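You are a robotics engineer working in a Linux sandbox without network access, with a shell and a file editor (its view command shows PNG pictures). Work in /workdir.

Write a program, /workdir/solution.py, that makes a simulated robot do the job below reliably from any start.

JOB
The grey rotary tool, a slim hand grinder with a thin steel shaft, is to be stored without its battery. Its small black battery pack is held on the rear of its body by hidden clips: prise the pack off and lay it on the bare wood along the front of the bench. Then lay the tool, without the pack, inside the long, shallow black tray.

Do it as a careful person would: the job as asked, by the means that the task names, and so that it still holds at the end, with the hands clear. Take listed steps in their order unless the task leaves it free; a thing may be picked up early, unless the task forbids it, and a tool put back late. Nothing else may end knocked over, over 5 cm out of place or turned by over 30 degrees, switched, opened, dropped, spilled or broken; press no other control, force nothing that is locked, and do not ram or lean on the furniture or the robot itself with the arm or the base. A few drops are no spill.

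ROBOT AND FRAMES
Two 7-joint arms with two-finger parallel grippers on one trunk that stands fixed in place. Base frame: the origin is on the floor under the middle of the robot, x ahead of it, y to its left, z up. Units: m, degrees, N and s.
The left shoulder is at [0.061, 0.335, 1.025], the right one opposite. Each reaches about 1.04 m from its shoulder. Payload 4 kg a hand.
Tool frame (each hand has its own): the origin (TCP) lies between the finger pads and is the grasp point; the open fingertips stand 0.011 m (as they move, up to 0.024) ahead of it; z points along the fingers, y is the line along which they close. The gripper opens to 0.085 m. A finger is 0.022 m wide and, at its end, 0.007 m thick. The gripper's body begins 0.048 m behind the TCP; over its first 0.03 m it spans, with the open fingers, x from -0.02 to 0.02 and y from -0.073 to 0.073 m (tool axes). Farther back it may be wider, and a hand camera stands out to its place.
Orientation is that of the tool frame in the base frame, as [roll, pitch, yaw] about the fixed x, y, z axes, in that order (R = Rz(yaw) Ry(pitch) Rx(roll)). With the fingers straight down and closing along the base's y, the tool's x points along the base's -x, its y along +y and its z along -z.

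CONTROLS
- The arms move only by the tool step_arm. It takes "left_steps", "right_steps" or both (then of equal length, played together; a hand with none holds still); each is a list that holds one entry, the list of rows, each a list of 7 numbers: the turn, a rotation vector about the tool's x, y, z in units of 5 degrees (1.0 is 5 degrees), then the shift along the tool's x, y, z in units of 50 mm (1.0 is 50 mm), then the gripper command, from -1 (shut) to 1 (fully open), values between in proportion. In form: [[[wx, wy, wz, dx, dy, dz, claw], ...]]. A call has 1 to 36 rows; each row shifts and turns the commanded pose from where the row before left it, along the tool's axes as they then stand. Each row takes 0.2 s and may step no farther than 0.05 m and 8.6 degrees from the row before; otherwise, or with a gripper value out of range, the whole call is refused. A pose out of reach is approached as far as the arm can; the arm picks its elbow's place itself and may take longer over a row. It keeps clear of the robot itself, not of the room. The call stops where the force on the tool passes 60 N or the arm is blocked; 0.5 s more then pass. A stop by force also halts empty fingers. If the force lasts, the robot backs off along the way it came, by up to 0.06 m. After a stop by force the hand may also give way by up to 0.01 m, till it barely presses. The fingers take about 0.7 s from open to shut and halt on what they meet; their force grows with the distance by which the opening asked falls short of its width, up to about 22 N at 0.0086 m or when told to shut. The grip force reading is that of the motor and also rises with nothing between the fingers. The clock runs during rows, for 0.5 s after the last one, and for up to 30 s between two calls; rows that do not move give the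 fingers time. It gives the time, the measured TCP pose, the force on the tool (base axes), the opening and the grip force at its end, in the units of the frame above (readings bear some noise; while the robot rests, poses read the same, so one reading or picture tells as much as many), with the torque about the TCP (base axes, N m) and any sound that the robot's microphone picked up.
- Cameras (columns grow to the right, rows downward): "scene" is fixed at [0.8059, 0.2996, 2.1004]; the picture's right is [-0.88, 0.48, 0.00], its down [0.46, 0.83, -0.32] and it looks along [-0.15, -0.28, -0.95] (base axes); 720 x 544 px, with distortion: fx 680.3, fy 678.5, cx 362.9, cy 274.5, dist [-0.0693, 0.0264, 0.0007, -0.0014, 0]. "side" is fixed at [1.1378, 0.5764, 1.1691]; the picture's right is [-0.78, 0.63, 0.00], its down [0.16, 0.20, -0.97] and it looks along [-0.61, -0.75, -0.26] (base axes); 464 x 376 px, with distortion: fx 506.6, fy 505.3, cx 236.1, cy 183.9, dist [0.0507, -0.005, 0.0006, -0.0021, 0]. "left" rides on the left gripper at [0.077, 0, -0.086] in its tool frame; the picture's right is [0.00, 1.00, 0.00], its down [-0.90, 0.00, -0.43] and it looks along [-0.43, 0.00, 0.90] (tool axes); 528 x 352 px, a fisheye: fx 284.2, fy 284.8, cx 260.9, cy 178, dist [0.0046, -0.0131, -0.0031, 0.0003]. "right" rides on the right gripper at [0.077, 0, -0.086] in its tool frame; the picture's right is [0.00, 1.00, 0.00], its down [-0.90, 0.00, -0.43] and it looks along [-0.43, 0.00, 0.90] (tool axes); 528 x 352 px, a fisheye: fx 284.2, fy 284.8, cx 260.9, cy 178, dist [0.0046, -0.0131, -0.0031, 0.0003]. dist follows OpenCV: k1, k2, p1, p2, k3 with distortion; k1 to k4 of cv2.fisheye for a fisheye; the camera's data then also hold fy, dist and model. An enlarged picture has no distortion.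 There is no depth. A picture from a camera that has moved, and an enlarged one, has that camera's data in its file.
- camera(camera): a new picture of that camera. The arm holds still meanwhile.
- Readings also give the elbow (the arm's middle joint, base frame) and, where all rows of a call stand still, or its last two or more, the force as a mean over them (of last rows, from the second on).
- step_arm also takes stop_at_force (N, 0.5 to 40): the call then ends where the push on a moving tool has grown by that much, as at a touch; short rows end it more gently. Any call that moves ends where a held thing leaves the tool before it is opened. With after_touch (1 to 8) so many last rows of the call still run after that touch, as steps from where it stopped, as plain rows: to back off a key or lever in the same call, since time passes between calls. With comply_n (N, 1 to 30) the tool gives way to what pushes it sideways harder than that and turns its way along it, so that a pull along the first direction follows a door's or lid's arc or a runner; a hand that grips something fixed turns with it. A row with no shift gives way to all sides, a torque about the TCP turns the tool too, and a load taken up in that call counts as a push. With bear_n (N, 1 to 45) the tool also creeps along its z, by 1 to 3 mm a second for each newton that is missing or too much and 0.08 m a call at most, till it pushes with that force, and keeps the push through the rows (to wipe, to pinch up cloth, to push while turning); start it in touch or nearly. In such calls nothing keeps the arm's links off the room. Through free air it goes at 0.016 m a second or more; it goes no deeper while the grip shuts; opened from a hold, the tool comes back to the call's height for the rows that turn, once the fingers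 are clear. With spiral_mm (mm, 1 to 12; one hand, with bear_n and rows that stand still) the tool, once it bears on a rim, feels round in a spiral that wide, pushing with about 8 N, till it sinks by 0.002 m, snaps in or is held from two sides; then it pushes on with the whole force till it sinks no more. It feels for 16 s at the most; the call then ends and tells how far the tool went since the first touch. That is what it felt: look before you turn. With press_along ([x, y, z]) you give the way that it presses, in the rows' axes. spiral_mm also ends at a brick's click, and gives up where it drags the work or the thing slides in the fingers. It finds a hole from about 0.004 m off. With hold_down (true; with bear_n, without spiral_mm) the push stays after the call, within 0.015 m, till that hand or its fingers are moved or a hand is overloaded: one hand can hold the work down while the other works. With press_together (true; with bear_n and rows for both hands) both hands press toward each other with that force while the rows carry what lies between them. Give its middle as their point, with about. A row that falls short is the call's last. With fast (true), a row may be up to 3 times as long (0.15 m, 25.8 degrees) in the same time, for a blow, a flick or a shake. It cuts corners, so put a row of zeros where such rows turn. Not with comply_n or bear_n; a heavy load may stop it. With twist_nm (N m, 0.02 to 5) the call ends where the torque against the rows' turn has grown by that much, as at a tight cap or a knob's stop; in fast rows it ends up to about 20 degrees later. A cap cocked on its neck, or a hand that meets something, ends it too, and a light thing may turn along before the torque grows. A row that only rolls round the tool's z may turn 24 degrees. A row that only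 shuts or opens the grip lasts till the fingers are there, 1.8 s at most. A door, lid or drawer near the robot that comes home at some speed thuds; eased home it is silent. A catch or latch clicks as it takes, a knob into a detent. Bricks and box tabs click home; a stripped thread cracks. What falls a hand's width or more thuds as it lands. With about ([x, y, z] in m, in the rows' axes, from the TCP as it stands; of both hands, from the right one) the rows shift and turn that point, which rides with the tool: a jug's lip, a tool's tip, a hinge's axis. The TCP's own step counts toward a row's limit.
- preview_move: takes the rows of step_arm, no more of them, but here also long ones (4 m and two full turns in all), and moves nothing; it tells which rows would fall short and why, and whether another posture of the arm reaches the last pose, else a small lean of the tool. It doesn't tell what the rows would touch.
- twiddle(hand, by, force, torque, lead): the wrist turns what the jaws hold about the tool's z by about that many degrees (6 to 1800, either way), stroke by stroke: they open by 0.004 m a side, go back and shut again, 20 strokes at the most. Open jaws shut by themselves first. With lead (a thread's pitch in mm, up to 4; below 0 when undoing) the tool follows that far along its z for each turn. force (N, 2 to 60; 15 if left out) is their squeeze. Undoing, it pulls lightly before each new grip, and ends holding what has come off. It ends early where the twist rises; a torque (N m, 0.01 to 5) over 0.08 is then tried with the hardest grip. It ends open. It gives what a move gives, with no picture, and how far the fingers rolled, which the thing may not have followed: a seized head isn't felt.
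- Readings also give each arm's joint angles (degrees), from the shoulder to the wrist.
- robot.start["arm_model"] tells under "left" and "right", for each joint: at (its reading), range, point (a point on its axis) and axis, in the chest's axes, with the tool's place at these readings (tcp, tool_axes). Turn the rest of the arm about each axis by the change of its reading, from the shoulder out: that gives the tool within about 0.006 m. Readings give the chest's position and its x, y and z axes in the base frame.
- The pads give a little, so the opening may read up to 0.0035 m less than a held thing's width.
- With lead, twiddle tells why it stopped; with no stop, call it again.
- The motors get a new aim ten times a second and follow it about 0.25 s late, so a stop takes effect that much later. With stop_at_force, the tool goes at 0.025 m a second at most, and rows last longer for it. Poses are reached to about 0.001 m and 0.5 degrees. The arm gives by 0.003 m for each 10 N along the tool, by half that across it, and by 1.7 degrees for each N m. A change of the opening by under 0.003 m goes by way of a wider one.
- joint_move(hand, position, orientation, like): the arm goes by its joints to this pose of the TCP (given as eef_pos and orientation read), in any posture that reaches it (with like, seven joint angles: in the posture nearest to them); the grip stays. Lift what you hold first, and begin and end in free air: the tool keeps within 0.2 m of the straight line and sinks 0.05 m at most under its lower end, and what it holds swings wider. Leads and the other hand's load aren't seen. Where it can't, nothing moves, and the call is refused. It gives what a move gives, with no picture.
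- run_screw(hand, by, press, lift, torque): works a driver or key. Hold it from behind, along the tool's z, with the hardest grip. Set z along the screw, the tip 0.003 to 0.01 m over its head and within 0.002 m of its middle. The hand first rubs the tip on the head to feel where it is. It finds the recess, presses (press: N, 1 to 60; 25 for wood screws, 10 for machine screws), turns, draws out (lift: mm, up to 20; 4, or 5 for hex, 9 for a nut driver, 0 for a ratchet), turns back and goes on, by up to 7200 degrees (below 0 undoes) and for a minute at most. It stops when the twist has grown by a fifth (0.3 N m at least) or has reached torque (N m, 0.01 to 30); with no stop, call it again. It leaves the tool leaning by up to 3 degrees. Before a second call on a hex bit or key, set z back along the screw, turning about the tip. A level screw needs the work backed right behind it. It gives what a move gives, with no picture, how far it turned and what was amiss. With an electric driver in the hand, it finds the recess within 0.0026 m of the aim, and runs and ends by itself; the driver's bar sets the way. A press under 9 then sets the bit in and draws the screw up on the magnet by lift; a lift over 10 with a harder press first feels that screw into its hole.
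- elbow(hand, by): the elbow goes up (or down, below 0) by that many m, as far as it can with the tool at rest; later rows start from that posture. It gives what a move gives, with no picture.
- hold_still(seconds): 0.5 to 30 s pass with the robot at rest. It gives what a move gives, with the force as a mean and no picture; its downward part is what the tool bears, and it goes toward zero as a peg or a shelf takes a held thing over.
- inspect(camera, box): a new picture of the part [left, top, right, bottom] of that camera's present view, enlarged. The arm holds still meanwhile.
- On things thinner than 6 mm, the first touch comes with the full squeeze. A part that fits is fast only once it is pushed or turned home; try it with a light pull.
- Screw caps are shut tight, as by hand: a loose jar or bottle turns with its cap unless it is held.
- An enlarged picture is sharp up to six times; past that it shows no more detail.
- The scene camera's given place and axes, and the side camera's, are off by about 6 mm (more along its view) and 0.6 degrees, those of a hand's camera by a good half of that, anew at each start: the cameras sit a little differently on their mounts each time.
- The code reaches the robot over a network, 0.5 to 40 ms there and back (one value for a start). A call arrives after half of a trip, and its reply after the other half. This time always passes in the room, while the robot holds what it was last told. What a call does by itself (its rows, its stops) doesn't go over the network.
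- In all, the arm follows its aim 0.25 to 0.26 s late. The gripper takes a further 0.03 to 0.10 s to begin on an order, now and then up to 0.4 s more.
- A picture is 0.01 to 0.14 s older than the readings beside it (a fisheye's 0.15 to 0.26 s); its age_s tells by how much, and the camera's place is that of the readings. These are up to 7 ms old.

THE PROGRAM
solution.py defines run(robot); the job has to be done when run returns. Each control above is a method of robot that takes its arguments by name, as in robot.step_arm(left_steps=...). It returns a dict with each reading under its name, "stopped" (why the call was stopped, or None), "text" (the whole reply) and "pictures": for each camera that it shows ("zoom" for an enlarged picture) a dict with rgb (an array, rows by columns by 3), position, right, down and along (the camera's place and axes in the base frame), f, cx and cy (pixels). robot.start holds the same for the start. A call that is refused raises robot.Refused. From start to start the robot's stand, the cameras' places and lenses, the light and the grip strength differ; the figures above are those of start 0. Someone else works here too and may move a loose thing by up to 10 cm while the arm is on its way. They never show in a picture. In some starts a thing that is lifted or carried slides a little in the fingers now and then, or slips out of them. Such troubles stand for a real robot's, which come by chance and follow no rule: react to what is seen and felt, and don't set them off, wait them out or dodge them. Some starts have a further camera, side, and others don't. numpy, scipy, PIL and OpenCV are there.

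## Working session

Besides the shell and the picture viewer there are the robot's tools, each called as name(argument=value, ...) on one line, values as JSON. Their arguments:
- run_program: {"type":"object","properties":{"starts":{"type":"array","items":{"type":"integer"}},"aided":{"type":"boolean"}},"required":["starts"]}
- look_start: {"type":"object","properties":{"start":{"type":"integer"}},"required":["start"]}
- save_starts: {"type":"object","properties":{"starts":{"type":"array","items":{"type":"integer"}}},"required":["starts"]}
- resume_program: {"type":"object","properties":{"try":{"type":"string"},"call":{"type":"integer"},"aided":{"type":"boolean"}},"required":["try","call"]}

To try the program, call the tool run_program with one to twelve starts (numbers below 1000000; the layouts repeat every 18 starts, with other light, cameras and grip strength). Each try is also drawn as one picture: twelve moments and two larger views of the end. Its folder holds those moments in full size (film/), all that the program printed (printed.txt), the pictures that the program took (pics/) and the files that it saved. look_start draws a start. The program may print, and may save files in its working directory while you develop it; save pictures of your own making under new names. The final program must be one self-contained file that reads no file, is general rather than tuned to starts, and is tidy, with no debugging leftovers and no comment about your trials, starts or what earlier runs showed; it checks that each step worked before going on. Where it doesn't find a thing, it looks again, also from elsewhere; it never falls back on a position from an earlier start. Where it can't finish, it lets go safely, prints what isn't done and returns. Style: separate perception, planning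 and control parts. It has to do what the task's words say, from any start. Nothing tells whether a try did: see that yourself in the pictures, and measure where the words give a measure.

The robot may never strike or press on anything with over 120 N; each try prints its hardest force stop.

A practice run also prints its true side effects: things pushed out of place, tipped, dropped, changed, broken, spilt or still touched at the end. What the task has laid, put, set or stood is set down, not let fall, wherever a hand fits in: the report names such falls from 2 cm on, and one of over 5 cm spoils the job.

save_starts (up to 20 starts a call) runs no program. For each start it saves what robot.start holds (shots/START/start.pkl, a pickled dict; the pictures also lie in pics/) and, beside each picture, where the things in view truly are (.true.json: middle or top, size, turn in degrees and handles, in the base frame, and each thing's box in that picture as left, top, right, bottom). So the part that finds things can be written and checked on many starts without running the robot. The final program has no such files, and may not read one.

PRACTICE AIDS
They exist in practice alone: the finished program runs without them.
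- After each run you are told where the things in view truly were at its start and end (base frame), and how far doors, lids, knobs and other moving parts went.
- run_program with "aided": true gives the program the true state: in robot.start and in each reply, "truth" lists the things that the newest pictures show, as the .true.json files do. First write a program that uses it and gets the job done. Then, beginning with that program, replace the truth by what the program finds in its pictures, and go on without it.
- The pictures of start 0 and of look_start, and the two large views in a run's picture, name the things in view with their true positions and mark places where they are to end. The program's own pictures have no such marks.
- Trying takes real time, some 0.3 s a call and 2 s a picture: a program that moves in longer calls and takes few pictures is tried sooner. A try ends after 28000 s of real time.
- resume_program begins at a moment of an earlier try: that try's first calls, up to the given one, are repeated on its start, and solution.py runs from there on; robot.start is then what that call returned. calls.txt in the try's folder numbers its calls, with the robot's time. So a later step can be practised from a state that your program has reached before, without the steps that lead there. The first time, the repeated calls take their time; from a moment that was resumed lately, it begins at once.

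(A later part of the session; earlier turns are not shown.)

View /workdir/runs/025_start218/film.png

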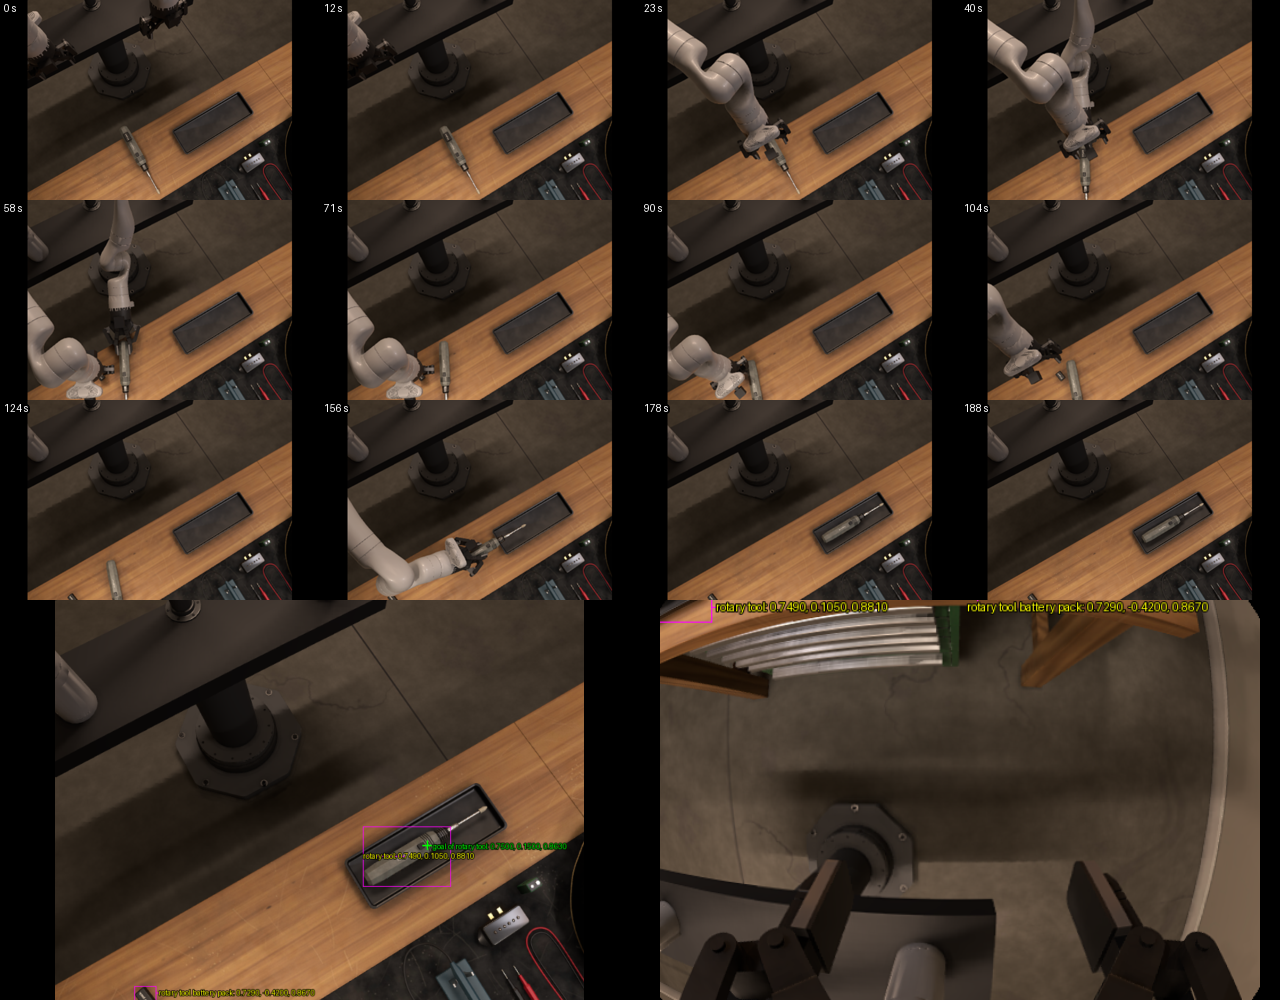

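```bash
cd /workdir && cat src/e_job.py
```

```text
# ----------------------------------------------------------------------------------------------- job

class Job:
    """The steps of the job. The holder holds the tool down, and the worker prises the pack off."""

    ROUNDS, TRIES = 3, 8

    def __init__(self, robot):
        self.body = Body(robot)
        self.hands = list(self.body.hands.values())
        self.arms = [hand.arm for hand in self.hands]
        self.scene = None
        self.holder = self.worker = None
        self.pack_last_at = None
        self.pack_laid = self.tool_laid = False
        self.misses = 0     # setbacks of the present step, other than slips

    # Looking

    def other(self, hand):
        return self.hands[self.hands[0] is hand]

    def park(self, hand):
        if not hand.pose.near(parking(hand.arm), 0.02, 5):
            hand.travel(parking(hand.arm), FULL_OPENING, self.scene)

    def bring(self, hand, pose, opening=FULL_OPENING, onward=()):
        """Take the hand to the pose, after parking the other one if that is idle and in the way."""
        other = self.other(hand)
        place = other.pose.place
        if not other.held_width and (self.scene.bench.inboard(place) > -0.12 or abs(place[1] - pose.place[1]) < 0.27):
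            self.park(other)
        hand.travel(pose, opening, self.scene, onward)

    def overhead(self):
        return self.body.view('scene')

    def look_at(self, hand, place, heading):
        """A close view of the place, with this hand's camera if the arm reaches, else with the other's."""
        for hand in (hand, self.other(hand)):
            pose = None if hand.held_width else viewpoint(hand.arm, place, heading)
            if pose:
                with suppress(OutOfReach):
                    self.bring(hand, pose)
                    self.calibrate(hand, place)
                    return hand.view()
        return None

    def calibrate(self, hand, place):
        """Find the offset of the hand's camera, once, at a pose where its fingertips show against the wood."""
        if hand.camera_offset is not None:
            return
        bench, pose = self.scene.bench, hand.pose
        hand.calibrate()
        for shift in (0.0, 0.1, -0.1, 0.2, -0.2):
            spot = bench.frame.apply((0.6 * bench.depth, bench.along(place) + shift, 0))
            elsewhere = viewpoint(hand.arm, spot, bench.frame.heading)
            if hand.camera_offset is None and elsewhere:
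                with suppress(OutOfReach):
                    self.bring(hand, elsewhere)
                    hand.calibrate()
        if hand.camera_offset is None:
            hand.camera_offset = np.zeros(3)
        self.bring(hand, pose)

    def places_to_search(self, find, last):
        """Where the thing was last, then where the overhead camera shows it, then all along the bench."""
        if last is not None:
            yield last
        for hand in self.hands:
            self.park(hand)
        thing = find(self.overhead(), self.scene)
        if thing:
            yield thing.middle
        bench = self.scene.bench
        first = 0.0 if last is None else bench.along(last)
        for along in sorted(np.arange(-0.5, 0.51, 0.25), key=lambda along: abs(along - first)):
            yield bench.frame.apply((bench.depth / 2, along, 0))

    def seek(self, hand, find, last, name, heading=None):
        """The thing as a hand's camera shows it from right above, and that view."""
        for place in self.places_to_search(find, last):
            for _ in range(3):
                view = self.look_at(hand, place, self.scene.bench.frame.heading if heading is None else heading)
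                thing = view and find(view, self.scene)
                if not thing:
                    break
                centred = np.linalg.norm((thing.middle - place)[:2]) < 0.04
                if centred and (heading is None or abs(wrap(thing.pose.heading - heading)) < 15):
                    return thing, view
                place, heading = thing.middle, None if heading is None else thing.pose.heading
        raise Missing(f'the {name} is nowhere to be seen')

    def seek_tool(self, hand, find=find_tool):
        last = self.scene.tool
        self.scene.tool, view = self.seek(hand, find, last and last.middle, 'tool', last.pose.heading if last else 0.0)
        return view

    def seek_tray(self, hand):
        self.scene.tray, view = self.seek(hand, find_tray, self.scene.tray.middle, 'tray')
        return view

    def seek_pack(self, hand):
        self.scene.pack, view = self.seek(hand, find_loose_pack, self.pack_last_at, 'pack')
        self.pack_last_at = self.scene.pack.middle
        return view

    def track_tool(self, hand, distance, degrees):
        """Look at the tool once more from where the hand is; it must still be where it was thought to be."""
        expected = self.scene.tool.pose
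        self.scene.tool = required(find_tool_again(hand.view(), self.scene), 'the tool is no longer in view')
        seen = self.scene.tool.pose
        along, aside, _ = np.abs(expected.local(seen.place))
        if along > 0.015 or aside > distance or abs(wrap(seen.heading - expected.heading)) > degrees:
            raise Setback('the tool has moved')

    def first_views(self):
        """Views of the whole bench: from overhead, then so with the hands parked, then from each hand."""
        yield self.overhead()
        for hand in self.hands:
            self.park(hand)
        yield self.overhead()
        for hand, inward in product(self.hands, (0.25, 0.0)):
            lookout = Pose(hand.arm.shoulder + (0.45, -inward * hand.arm.side, 0.18), leaning(45))
            hand.travel(lookout, FULL_OPENING, None)
            yield hand.view()
            self.park(hand)

    # The steps

    def survey(self):
        """Find the tray, the bench and the tool from afar, then measure the bench from close by."""
        self.scene = None
        for view in self.first_views():
            tray = find_tray_at_any_height(view)
            bench = tray and find_bench(view, tray.pose.place[2] - TRAY.size[2] / 2)
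            if bench:
                break
        else:
            raise Setback('the bench with the tray is nowhere to be seen')
        scene = self.scene = Scene(bench, tray)
        scene.tool = find_tool(view, scene)
        side = np.sign(scene.tool.pose.place[1] - tray.pose.place[1] if scene.tool else -tray.pose.place[1])
        view = self.seek_tool(max(self.hands, key=lambda hand: side * hand.arm.side), find_tool_at_any_height)
        scene.bench = refine_bench(view, bench, scene.tool.pose.place[2] - TOOL_RADIUS)
        scene.tray = Thing(TRAY, tray.pose.moved((scene.bench.top - bench.top) * UP))
        side = np.sign(scene.tool.pose.place[1] - tray.pose.place[1])
        self.holder, self.worker = sorted(self.hands, key=lambda hand: side * hand.arm.side)

    def deal_with_pack(self):
        """Get the pack onto the bare wood, from the tool or from wherever it has fallen."""
        scene = self.scene
        view = self.seek_tool(self.worker)
        scene.seated = find_seated_pack(view, scene) is not None
        if scene.seated:
            self.prise_pack()
        else:
            self.pick_up_pack()

    def reach_behind_tool(self, end):
        """Bring the holding hand behind the tool, if it can then hold the tool and slide it to the end pose."""
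        if can_hold(self.holder.arm, self.scene):
            wait, hold = hold_poses(self.scene.tool.pose)
            with suppress(OutOfReach):
                self.holder.travel(wait, HOLD_OPENING, self.scene, [hold, end @ HOLD])
                return True
        return False

    def hold_tool(self):
        """Take the tool by its rear and slide it to where both hands can work. Returns a view of it there."""
        scene, holder = self.scene, self.holder
        ends = work_poses(holder.arm, self.worker.arm, scene)
        if not ends:
            raise Setback('there is no room on the bench to work on the tool')
        if not self.reach_behind_tool(ends[0]):
            self.transfer_tool(plan_transfers(self.arms, scene, list(enumerate(ends[:12:3]))))
            self.seek_tool(self.worker)
            if not self.reach_behind_tool(ends[0]):
                raise Setback("the tool's rear is out of reach")
        self.track_tool(self.worker, 0.006, 4)
        if holder.feel_toward(hold_poses(scene.tool.pose)[1], 6) > 0.006:
            raise Setback('the holding hand met something')
        self.track_tool(self.worker, 0.008, 6)
        holder.shut_on(TOOL_WIDTH)
        grip = scene.tool.pose.inverse() @ holder.pose
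        holder.move(ends[0] @ Pose((grip.place[0], 0, grip.place[2]), HOLD.axes), step=0.012, degrees=3)
        scene.tool = Thing(TOOL, ends[0])
        return self.seek_tool(self.worker)

    def prise_pack(self):
        """Hold the tool down, lever the pack off its clips, and lay the pack on the wood."""
        scene, worker = self.scene, self.worker
        view = self.hold_tool()
        seat = scene.tool.pose @ SEAT
        grasp = required(plan_prising(worker.arm, seat), 'the pack is out of reach')
        if self.pack_last_at is not None:
            grasp = for_any_heading(grasp)
        spot = required(plan_pack_spot(grasp, Thing(SEATED_PACK, seat), scene, view), 'the pack has no free spot')
        worker.travel((seat @ grasp.grip).moved(0.04 * UP), grasp.opening, scene)
        seen = find_seated_pack(worker.view(), scene)
        pack = Thing(SEATED_PACK, Pose(seen.pose.place, seat.axes) if seen else seat)
        self.take(worker, pack, grasp)
        self.pack_last_at = pack.middle
        grip = pack.pose.inverse() @ worker.pose
        worker.prise()
        scene.seated, scene.pack = False, pack
        self.lay_pack(worker, grip, spot)
        self.holder.release()

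    def hover(self, thing, plans):
        """Bring a hand over the thing, for the first of the plans that its arm can go through with.
        A plan is a grasp and the thing's pose at the end; one that has failed twice makes way for the next.
        Returns the hand and the plan."""
        plans = deque(islice(((grasp, end) for grasp, end in plans if end), 6))
        plans.rotate(-(self.misses // 2))
        for grasp, end in plans:
            hand, pick = self.body.hands[grasp.arm.name], thing.pose @ grasp.grip
            grip = in_fingers(pick, thing.pose) if thing.shape is TOOL else grasp.grip
            path = carrying(hand.arm, pick, grip, self.scene, thing, end)
            if max(map(hand.arm.stretch, path)) > 1:
                continue
            if hand.camera_offset is None:
                self.look_at(hand, thing.middle, self.scene.bench.frame.heading)
            with suppress(OutOfReach):
                self.bring(hand, pick.moved(HOVER * UP), grasp.opening, [pick, *path[::3], end @ grip])
                return hand, grasp, end
        raise OutOfReach('neither hand can carry the thing to its place')

    def pick_up_pack(self):
        """Take the pack from where it has fallen and lay it on a free spot."""
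        scene = self.scene
        view = self.seek_pack(self.worker)
        grasps, expected = plan_pack_grasps(self.arms, scene), scene.pack
        if not grasps:
            self.seek_tool(self.worker)
            self.hold_tool()
            raise Setback('the pack lay too close to the tool to be picked up')
        hand, grasp, spot = self.hover(expected, ((one, plan_pack_spot(one, expected, scene, view)) for one in grasps))
        seen = required(find_loose_pack(hand.view(), scene), 'the pack is no longer in view')
        self.pack_last_at = seen.middle
        if np.linalg.norm((seen.middle - expected.middle)[:2]) > 0.008:
            raise Setback('the pack has moved')
        if seen.shape is expected.shape:
            scene.pack = Thing(seen.shape, Pose(seen.pose.place, expected.pose.axes))
        self.take(hand, scene.pack, grasp)
        self.lay_pack(hand, scene.pack.pose.inverse() @ hand.pose, spot)

    def take(self, hand, thing, grasp):
        """From above the thing, come down round it and shut the fingers."""
        pose = thing.pose @ grasp.grip
        hand.move(pose.moved((hand.pose.place[2] - pose.place[2]) * UP))
        short = hand.feel_toward(pose, 5)
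        if short > 0.007:
            raise Setback('the fingers met something on the way down')
        if short:
            hand.move(hand.pose.moved(0.0015 * UP))
        elif not hand.pose.near(pose, 0.002, 1):
            hand.move(pose)
        hand.shut_on(grasp.width, grasp.leeway)

    def lay_pack(self, hand, grip, spot):
        """Carry the held pack to the spot, set it down, and see that it lies there."""
        scene = self.scene
        try:
            hand.move(*carrying(hand.arm, hand.pose, grip, scene, scene.pack, spot), step=0.025)
            hand.set_down(spot @ grip, 3)
        finally:
            self.pack_last_at, scene.pack = (hand.pose @ grip.inverse()).place, None
        hand.release()
        scene.pack = find_loose_pack(hand.view(), scene)
        if scene.pack is None:
            self.seek_pack(hand)
        if not pack_on_wood(scene):
            raise Setback('the pack does not lie on the bare wood')

    def transfer_tool(self, plans, into_tray=False):
        """Pick the tool up and set it down at a plan's end pose; in the tray, that pose goes with the tray."""
        scene = self.scene
        hand, grasp, end = self.hover(scene.tool, plans)
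        self.track_tool(hand, 0.008, 4)
        self.take(hand, scene.tool, grasp)
        self.track_tool(hand, 0.014, 10)
        grip = in_fingers(hand.pose, scene.tool.pose)
        try:
            for _ in range(4):
                hand.move(*carrying(hand.arm, hand.pose, grip, scene, scene.tool, end), step=0.025)
                grip, moved_end = self.check_over_target(hand, grip, end, into_tray)
                settled, end = moved_end is end, moved_end
                if settled:
                    break
            hand.move((end @ grip).moved(((hand.pose @ grip.inverse()).place[2] - end.place[2]) * UP))
            hand.set_down(end @ grip, 4)
        finally:
            scene.tool = Thing(TOOL, resting(hand.pose @ grip.inverse(), scene))
        hand.release()
        return hand

    def check_over_target(self, hand, grip, end, into_tray):
        """The grip and the end pose, corrected if the tool has slid in the fingers or the tray has moved."""
        scene, view = self.scene, hand.view()
        expected = hand.pose @ grip.inverse()
        held = find_held_tool(view, expected)
        if held and not held.pose.near(expected, 0.007, 5):
            grip = in_fingers(hand.pose, held.pose)
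        if into_tray:
            tray = required(find_tray(view, scene) or find_tray(self.overhead(), scene), 'the tray is out of view')
            known = scene.tray.pose
            pose = Pose.lying(tray.pose.place, known.heading + wrap(tray.pose.heading - known.heading, 180))
            if not pose.near(known, 0.012, 2.5):
                scene.tray, end = Thing(TRAY, pose), pose @ known.inverse() @ end
        return grip, end

    def store_tool(self):
        """Lay the tool in the tray, and see that all of it lies inside the rim."""
        scene = self.scene
        self.seek_tool(self.holder)
        self.seek_tray(self.holder)
        ends = [(cost, scene.tray.pose @ pose) for cost, pose in tray_poses()]
        plans = plan_transfers(self.arms, scene, ends)
        if not plans and tool_margin(scene) > 0:
            return
        if not plans:
            self.seek_tool(self.worker)
            self.hold_tool()
            raise Setback('the tool had to be moved before it could be carried to the tray')
        hand = self.transfer_tool(plans, into_tray=True)
        view = self.seek_tray(hand)
        scene.tool = required(find_tool_again(view, scene), 'the tool does not show in the tray')
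        if tool_margin(scene) < 0.005:
            raise Setback('the tool does not lie well inside the tray')

    def check_from_afar(self):
        """Whether the overhead camera shows the pack on the wood, and the tool in the tray."""
        view, seen = self.overhead(), Scene(self.scene.bench, self.scene.tray, self.scene.tool, seated=False)
        seen.tray = find_tray(view, seen)
        if seen.tray is None:
            return False, False
        seen.tool = find_tool(view, seen)
        seen.pack = find_loose_pack(view, seen)
        return seen.pack is not None and pack_on_wood(seen), seen.tool is not None and tool_margin(seen) > 0

    def check_pack(self):
        self.seek_pack(self.worker)
        if not pack_on_wood(self.scene):
            raise Setback('the pack no longer lies on the bare wood')

    def check_tool(self):
        self.scene.tool = find_tool(self.seek_tray(self.holder), self.scene) or self.scene.tool
        self.seek_tool(self.holder)
        if tool_margin(self.scene) < 0:
            raise Setback('the tool no longer lies in the tray')

    # Carrying on after setbacks

    def let_go(self):
        """Set down whatever is held and back both hands away from the bench."""
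        for hand in sorted(self.hands, key=lambda hand: hand is self.holder):
            try:
                if hand.held_width:
                    hand.feel_toward(hand.pose.moved(-0.06 * UP), 3)
            except Setback as setback:
                print(f'While letting go: {setback}.')
            if hand.held_width or (self.scene and hand.pose.place[2] < self.scene.bench.top + 0.085):
                hand.release()

    def park_hands(self):
        for hand in self.hands:
            self.park(hand)

    def attempt(self, step, tries):
        """Try the step till it works, letting go after each setback. Returns whether it has worked."""
        self.misses = 0
        while tries > 0:
            try:
                step()
                return True
            except Setback as setback:
                print(f'Setback: {setback}.')
                tries -= setback.cost
                self.misses += not isinstance(setback, Slip)
            try:
                self.let_go()
            except Setback as setback:
                print(f'While letting go: {setback}.')
        return False

    def confirm(self):
        """Whether the result holds with the hands clear, as seen from afar or, in doubt, from close by."""
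        self.attempt(self.park_hands, 2)
        pack_seen, tool_seen = self.check_from_afar()
        self.pack_laid = pack_seen or self.attempt(self.check_pack, 1)
        self.tool_laid = tool_seen or self.attempt(self.check_tool, 1)
        return self.pack_laid and self.tool_laid

    def carry_out(self):
        """Do the steps that are still open, in their order. Returns whether the result has been confirmed."""
        self.pack_laid = self.pack_laid or self.attempt(self.deal_with_pack, self.TRIES)
        if self.scene.seated:
            return False
        self.tool_laid = self.tool_laid or self.attempt(self.store_tool, self.TRIES)
        return self.confirm()

    def do(self):
        """Do the job. Returns what is left undone."""
        if self.attempt(self.survey, self.TRIES):
            for _ in range(self.ROUNDS):
                if self.carry_out():
                    break
        self.attempt(self.park_hands, 2)
        steps = {'laying the pack on the bare wood': self.pack_laid, 'laying the tool in the tray': self.tool_laid}
        return [name for name, done in steps.items() if not done]


def run(robot):
    undone = Job(robot).do()
    print(f'Not done: {"; ".join(undone)}.' if undone else 'Done: the pack lies on the wood and the tool in the tray.')
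```

View /workdir/runs/025_start226/film.png

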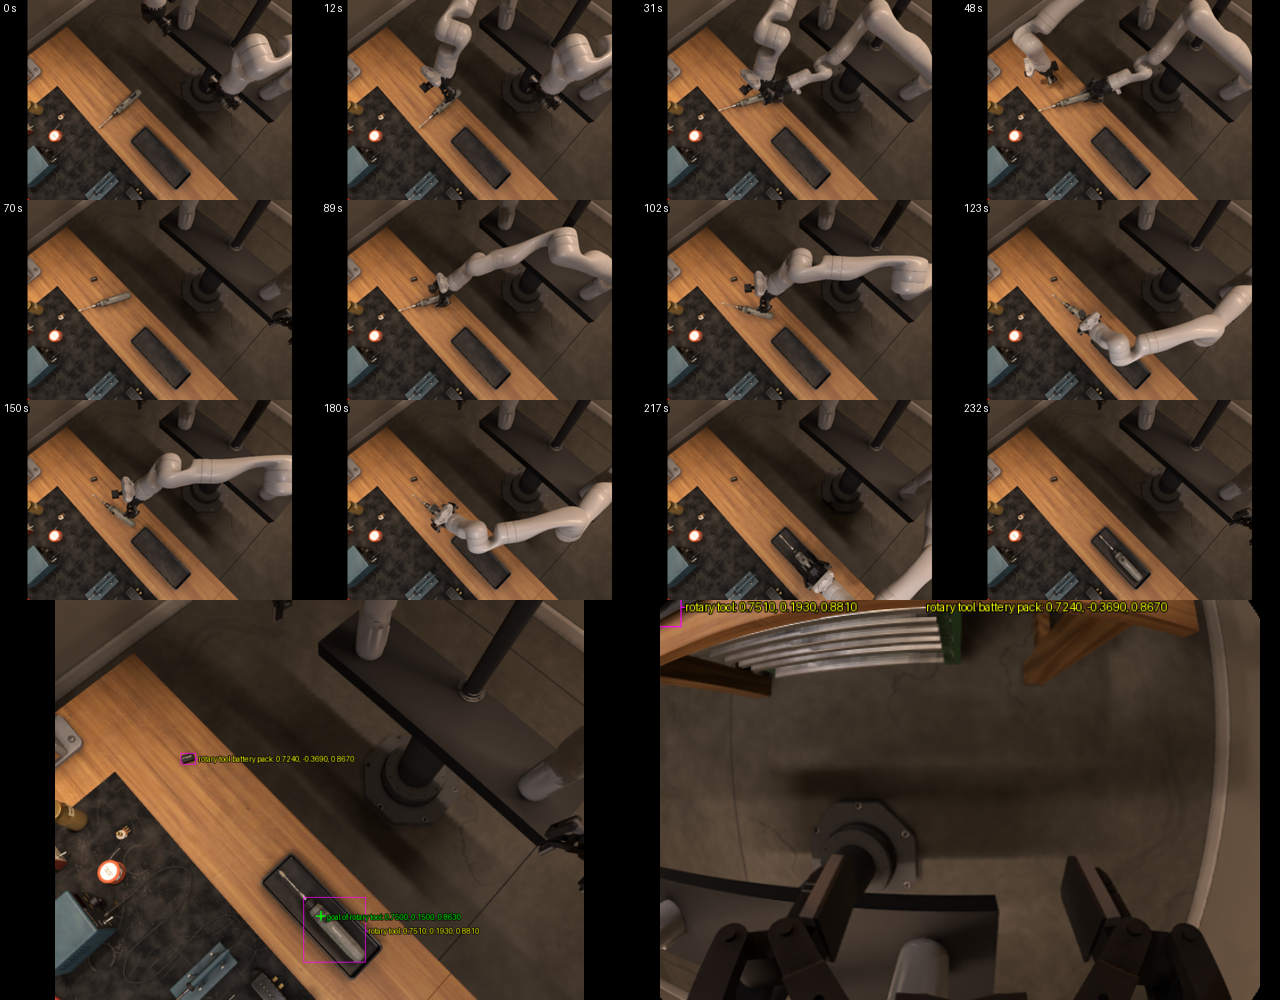

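```bash
cd /workdir && cat src/d_control.py; cut -c1-100 runs/025_start226/calls.txt | tr '\n' ';' | cut -c1-6000
```

```text
# ------------------------------------------------------------------------------------------- control

class Setback(Exception):
    """A step didn't go as planned. Its cost is how many of the step's tries it uses up."""
    cost = 1


class Slip(Setback):
    """A held thing has left the fingers."""
    cost = 0.5


class Missing(Setback):
    """A thing wasn't found, even by a search of the whole bench."""
    cost = 4


class OutOfReach(Setback):
    """The arm has no way of making a planned move."""


def required(value, complaint):
    if value is None:
        raise Setback(complaint)
    return value


class Body:
    """The robot's controls, its latest readings, and its two hands."""

    def __init__(self, robot):
        self.robot, self.readings = robot, robot.start
        self.hands = {name: Hand(self, Arm(name, robot.start)) for name in ('left', 'right')}

    def ask(self, control, **arguments):
        try:
            return getattr(self.robot, control)(**arguments)
        except self.robot.Refused as refusal:
            raise Setback(f'{control} was refused: {refusal}') from refusal

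    def act(self, control, **arguments):
        """Make a move, and check afterwards that each hand still holds what it held."""
        self.readings = self.ask(control, **arguments)
        for hand in self.hands.values():
            if hand.held_width and hand.opening < hand.held_width - 0.004:
                hand.held_width = hand.opening if hand.opening > 0.008 else None
                raise Slip(f'what the {hand.arm.name} hand held has slipped')
        return self.readings

    def picture(self, camera):
        return self.ask('camera', camera=camera)['pictures'][camera]

    def view(self, camera, offset=np.zeros(3)):
        """A new picture, without the parts that the hands cover."""
        hands = [(hand_parts(round(1000 * hand.opening)), hand.pose) for hand in self.hands.values()]
        return View(self.picture(camera), offset, hands)


class Hand:
    """One hand's moves, each of them checked."""

    STILL = np.zeros(6)
    FELL_SHORT = 'the arm fell short'

    def __init__(self, body, arm):
        self.body, self.arm = body, arm
        self.asked_opening = FULL_OPENING
        self.held_width = None
        self.camera_offset = None

    def reading(self, name):
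        return self.body.readings[f'{self.arm.name}_{name}']

    @property
    def pose(self):
        axes = Rotation.from_euler('xyz', self.reading('orientation'), degrees=True).as_matrix()
        return Pose(self.reading('eef_pos'), axes)

    @property
    def opening(self):
        return self.reading('grip_width')

    def view(self):
        offset = np.zeros(3) if self.camera_offset is None else self.pose.axes @ self.camera_offset
        return self.body.view(self.arm.name, offset)

    def calibrate(self):
        self.camera_offset = camera_offset(self.body.picture(self.arm.name), self.pose, self.opening)

    def steps(self, rows):
        """The argument of step_arm for rows of a turn in radians and a shift in metres."""
        claw = float(np.clip(2 * self.asked_opening / FULL_OPENING - 1, -1, 1))
        rows = [[*(np.degrees(row[:3]) / 5).tolist(), *(np.asarray(row[3:]) / 0.05).tolist(), claw] for row in rows]
        return {f'{self.arm.name}_steps': [rows]}

    def rows_through(self, path):
        return [np.r_[before.turn_to(after), before.local(after.place)]
                for before, after in zip([self.pose] + path, path)]

    def can_follow(self, path):
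        rows = self.rows_through(path[::-(len(path) // 36 + 1)][::-1])
        return 'fall short' not in self.body.ask('preview_move', **self.steps(rows))['text']

    def rest_of(self, path):
        """The path from the pose nearest to the hand's on."""
        gaps = [np.linalg.norm(row * (1, 1, 1, 10, 10, 10)) for pose in path for row in self.rows_through([pose])]
        return path[int(np.argmin(gaps)):]

    def follow(self, path, **options):
        """Go through closely spaced poses. Returns why the hand stopped short, or None.
        After a warning of a slip it goes on, provided that the fingers still hold what they held."""
        warnings = 0
        while path:
            part = between(self.pose, path[0], 0.045, 8.3) + path[1:32]
            rows = self.rows_through(part) + [self.STILL]
            stopped = self.body.act('step_arm', **self.steps(rows), **options)['stopped']
            if stopped and 'left the tool' in stopped and warnings < 3:
                warnings += 1
                self.body.act('hold_still', seconds=1.0)
                path = self.rest_of(path)
            elif stopped or not self.pose.near(part[-1], 0.008, 3):
                return stopped or self.FELL_SHORT
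            else:
                path = path[32:]
        return None

    def go_through(self, path):
        stopped = self.follow(path)
        if stopped:
            kind = OutOfReach if stopped == self.FELL_SHORT else Setback
            raise kind(f'the {self.arm.name} hand did not get there: {stopped}')

    def move(self, *ends, step=0.03, degrees=6):
        """Go in straight lines through the ends."""
        self.go_through(through((self.pose,) + ends, step, degrees))

    def feel_toward(self, end, force):
        """Go slowly, stopping at a touch. Returns how far short of the end it was stopped, or 0 if it got there."""
        stopped = self.follow(between(self.pose, end, 0.02, 4), stop_at_force=force)
        return np.linalg.norm(self.pose.place - end.place) if stopped else 0.0

    def untwist(self):
        """Rise and draw back as far as the arm's posture allows, then park the arm in its neutral posture."""
        home = parking(self.arm)
        raised = self.pose.moved(np.clip(home.place[2] - self.pose.place[2], 0, 0.15) * UP)
        drawn = raised.moved(np.clip(self.arm.stretch(raised) - 0.8, 0, 0.1) * unit(self.arm.shoulder - raised.place))
        for pose in (raised, drawn):
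            self.follow(between(self.pose, pose, 0.04, 8))
        self.body.act('joint_move', hand=self.arm.name, position=home.place.tolist(), like=NEUTRAL_POSTURE,
                      orientation=Rotation.from_matrix(home.axes).as_euler('xyz', degrees=True).tolist())

    def travel(self, end, opening, scene, onward=()):
        """Take the empty hand through free air, arriving in a posture from which it can follow the onward poses."""
        self.asked_opening = opening
        if self.pose.near(end, 0.002, 1) and abs(self.opening - opening) < 0.004 and not onward:
            return
        for afresh in (False, True):
            if afresh:
                self.untwist()
            elif is_twisted(self.reading('joint angles')):
                continue
            for path in routes(self.arm, self.pose, end, self.reading('joint angles')[6], scene):
                if self.can_follow(path + through((end, *onward), 0.04, 8)):
                    return self.go_through(path)
        raise OutOfReach(f'the {self.arm.name} hand has no way to where it is needed')

    def set_opening(self, opening):
        self.asked_opening, self.held_width = opening, None
        self.body.act('step_arm', **self.steps([self.STILL] * 3))

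    def shut_on(self, width, leeway=Grasp.leeway):
        self.set_opening(0.0)
        found = self.opening
        if abs(found - width) > leeway:
            self.set_opening(max(found, width) + 0.015)
            raise Setback(f'the {self.arm.name} hand shut to {found:.3f} m, not on {width:.3f} m')
        self.held_width = found

    def force_after(self, rows, **options):
        readings = self.body.act('step_arm', **self.steps(rows + [self.STILL] * 2), **options)
        return np.array(readings.get(f'{self.arm.name}_mean force', self.reading('wrist_force')))

    def prise(self):
        """Lever what the fingers hold about its front lower edge and lift it, a little at a time, till it is free."""
        start, resting_force = self.pose, self.force_after([])
        lever = np.array([0, np.radians(0.5), 0, 0, 0, -0.00125])
        for _ in range(14):
            pull = np.linalg.norm(self.force_after([lever], about=[0.016, 0, 0.025]) - resting_force)
            if 'pop' in self.body.readings['text'] or (self.pose.place[2] > start.place[2] + 0.008 and pull < 2):
                return
            if pull > 25:
                break
        self.move(start)
        raise Setback('the pack did not come off')

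    def set_down(self, expected, force):
        """Lower what is held till it touches, which has to be at about the expected height."""
        short = self.feel_toward(expected.moved(-0.010 * UP), force)
        if short > 0.022:
            raise Setback('what was being set down met something too early')
        if not short:
            raise Setback('what was being set down met nothing')

    def release(self):
        """Open, and back away: backward if the hand lies nearly level, else upward."""
        if self.held_width:
            self.set_opening(self.held_width + 0.015)
        pose = self.pose
        fingers = pose.axes[:, 2]
        if fingers[2] > -0.45:
            way = [pose.moved(-HOLD_APPROACH * fingers)]
        else:
            way = [pose.moved(0.03 * UP), pose.moved(HOVER * UP - 0.03 * fingers * (1, 1, 0))]
        self.follow(through([pose] + way, 0.02, 5))


1 0.1 s camera;2 7.0 s preview_move;3 12.3 s step_arm;4 12.3 s camera;5 12.5 s camera;6 14.0 s preview_move;7 14.9 s step_arm;8 14.9 s camera;9 16.6 s preview_move;10 19.5 s step_arm;11 19.5 s camera;12 24.6 s step_arm;13 24.6 s camera;14 28.1 s step_arm;15 30.6 s step_arm;16 30.7 s preview_move;17 32.2 s step_arm;18 32.2 s camera;19 34.4 s preview_move;20 35.7 s step_arm;21 35.8 s camera;22 36.8 s step_arm;23 39.0 s step_arm;24 40.7 s step_arm;25 41.7 s step_arm;26 42.8 s step_arm;27 43.9 s step_arm;28 45.0 s step_arm;29 48.2 s step_arm;30 49.2 s step_arm;31 50.5 s step_arm;32 52.0 s step_arm;33 52.1 s camera;34 55.2 s step_arm;35 56.7 s step_arm;36 56.8 s preview_move;37 59.5 s step_arm;38 61.1 s step_arm;39 62.0 s step_arm;40 70.4 s joint_move;41 70.5 s preview_move;42 74.8 s step_arm;43 74.9 s camera;44 75.1 s camera;45 76.9 s preview_move;46 79.6 s step_arm;47 79.6 s camera;48 80.5 s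 preview_move;49 83.1 s step_arm;50 83.2 s camera;51 85.6 s step_arm;52 88.5 s step_arm;53 89.4 s step_arm;54 91.0 s step_arm;55 91.0 s camera;56 96.3 s step_arm;57 97.8 s step_arm;58 97.9 s preview_move;59 99.8 s step_arm;60 99.8 s camera;61 101.5 s preview_move;62 103.2 s step_arm;63 103.2 s camera;64 105.0 s preview_move;65 107.5 s step_arm;66 107.5 s camera;67 108.5 s preview_move;68 111.0 s step_arm;69 111.1 s camera;70 113.5 s step_arm;71 116.3 s step_arm;72 118.4 s step_arm;73 118.4 s camera;74 123.1 s step_arm;75 124.6 s step_arm;76 124.7 s preview_move;77 127.0 s step_arm;78 127.0 s camera;79 128.8 s preview_move;80 130.9 s step_arm;81 130.9 s camera;82 132.1 s preview_move;83 135.0 s step_arm;84 135.0 s camera;85 137.7 s step_arm;86 140.6 s step_arm;87 142.2 s step_arm;88 142.2 s camera;89 146.1 s step_arm;90 147.6 s step_arm;91 147.7 s preview_move;92 150.0 s step_arm;93 150.0 s camera;94 151.4 s preview_move;95 153.6 s step_arm;96 153.6 s camera;97 154.7 s preview_move;98 157.6 s step_arm;99 157.6 s camera;100 160.2 s step_arm;101 163.0 s step_arm;102 164.6 s step_arm;103 164.6 s camera;104 168.0 s step_arm;105 169.6 s step_arm;106 169.6 s preview_move;107 171.9 s step_arm;108 172.0 s camera;109 173.7 s preview_move;110 175.8 s step_arm;111 175.8 s camera;112 176.9 s preview_move;113 179.8 s step_arm;114 179.9 s camera;115 182.5 s step_arm;116 185.3 s step_arm;117 186.8 s step_arm;118 186.8 s camera;119 190.6 s step_arm;120 192.1 s step_arm;121 192.2 s preview_move;122 194.5 s step_arm;123 194.6 s camera;124 195.9 s preview_move;125 198.1 s step_arm;126 198.2 s camera;127 199.2 s preview_move;128 202.1 s step_arm;129 202.1 s camera;130 204.8 s step_arm;131 207.8 s step_arm;132 208.8 s step_arm;133 210.3 s step_arm;134 210.3 s camera;135 217.0 s step_arm;136 217.0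 s camera;137 218.8 s step_arm;138 220.7 s step_arm;139 222.4 s step_arm;140 223.9 s step_arm;141 224.0 s preview_move;142 227.1 s step_arm;143 227.1 s camera;144 229.5 s preview_move;145 232.4 s step_arm;146 232.4 s camera;
```

```bash
cd /workdir && ls runs/025_start226/pics | grep png | tr '\n' ' '; cat dev/pics.py; sed -n '/^def carrying/,/^def [a-z_]*(/p' src/c_planning.py; sed -n '/^def tool_grasps/,/^def [a-z_]*(/p' src/c_planning.py
```

```text
000_left.png 000_right.png 000_scene.png 000_side.png 001_scene.png 006_right.png 007_right.png 010_right.png 014_right.png 017_right.png 023_right.png 027_right.png 041_right.png 054_left.png 055_left.png 059_left.png 063_left.png 069_left.png 075_left.png 079_left.png 083_left.png 086_left.png 091_left.png 097_left.png 101_left.png 104_left.png 109_left.png 115_left.png 118_left.png 121_left.png 126_left.png 132_left.png 135_left.png 139_left.png 143_left.png 149_left.png 152_left.png 156_left.png 161_left.png 164_left.png 171_left.png 175_scene.png import sys, glob, json
from PIL import Image, ImageDraw
r=glob.glob('/workdir/runs/'+sys.argv[1])[0]; lo,hi=int(sys.argv[2]),int(sys.argv[3])
fs=[f for f in sorted(glob.glob(r+'/pics/*.png')) if lo<=int(f.split('/')[-1][:3])<=hi]
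W,H=528,352; cols=3
im=Image.new('RGB',(W*cols,H*((len(fs)+cols-1)//cols)))
for i,f in enumerate(fs):
    a=Image.open(f).convert('RGB'); a.thumbnail((W,H)); j=json.load(open(f[:-3]+'json'))
    ImageDraw.Draw(a).text((4,4),f.split('/')[-1]+' '+str([round(x,3) for x in j.get('position',[])]),fill=(255,255,0))
    im.paste(a,(W*(i%cols),H*(i//cols)))
im.save('/workdir/dev/mont.png')
def carrying(arm, hand, grip, scene, thing, end):
    """The hand's poses on the carrying path. Where the arm would fall short, it rolls the tool about its axis."""
    rolls = sorted(range(-20, 21, 2), key=abs) if thing.shape is TOOL else (0,)
    grips = [Pose((0, 0, 0), turn('x', roll)) @ grip for roll in rolls]
    return [min((pose @ one for one in grips), key=lambda option: max(arm.stretch(option), EASY_STRETCH))
            for pose in carry_path(scene, thing, hand @ grip.inverse(), end)]


def hold_poses(tool):
```

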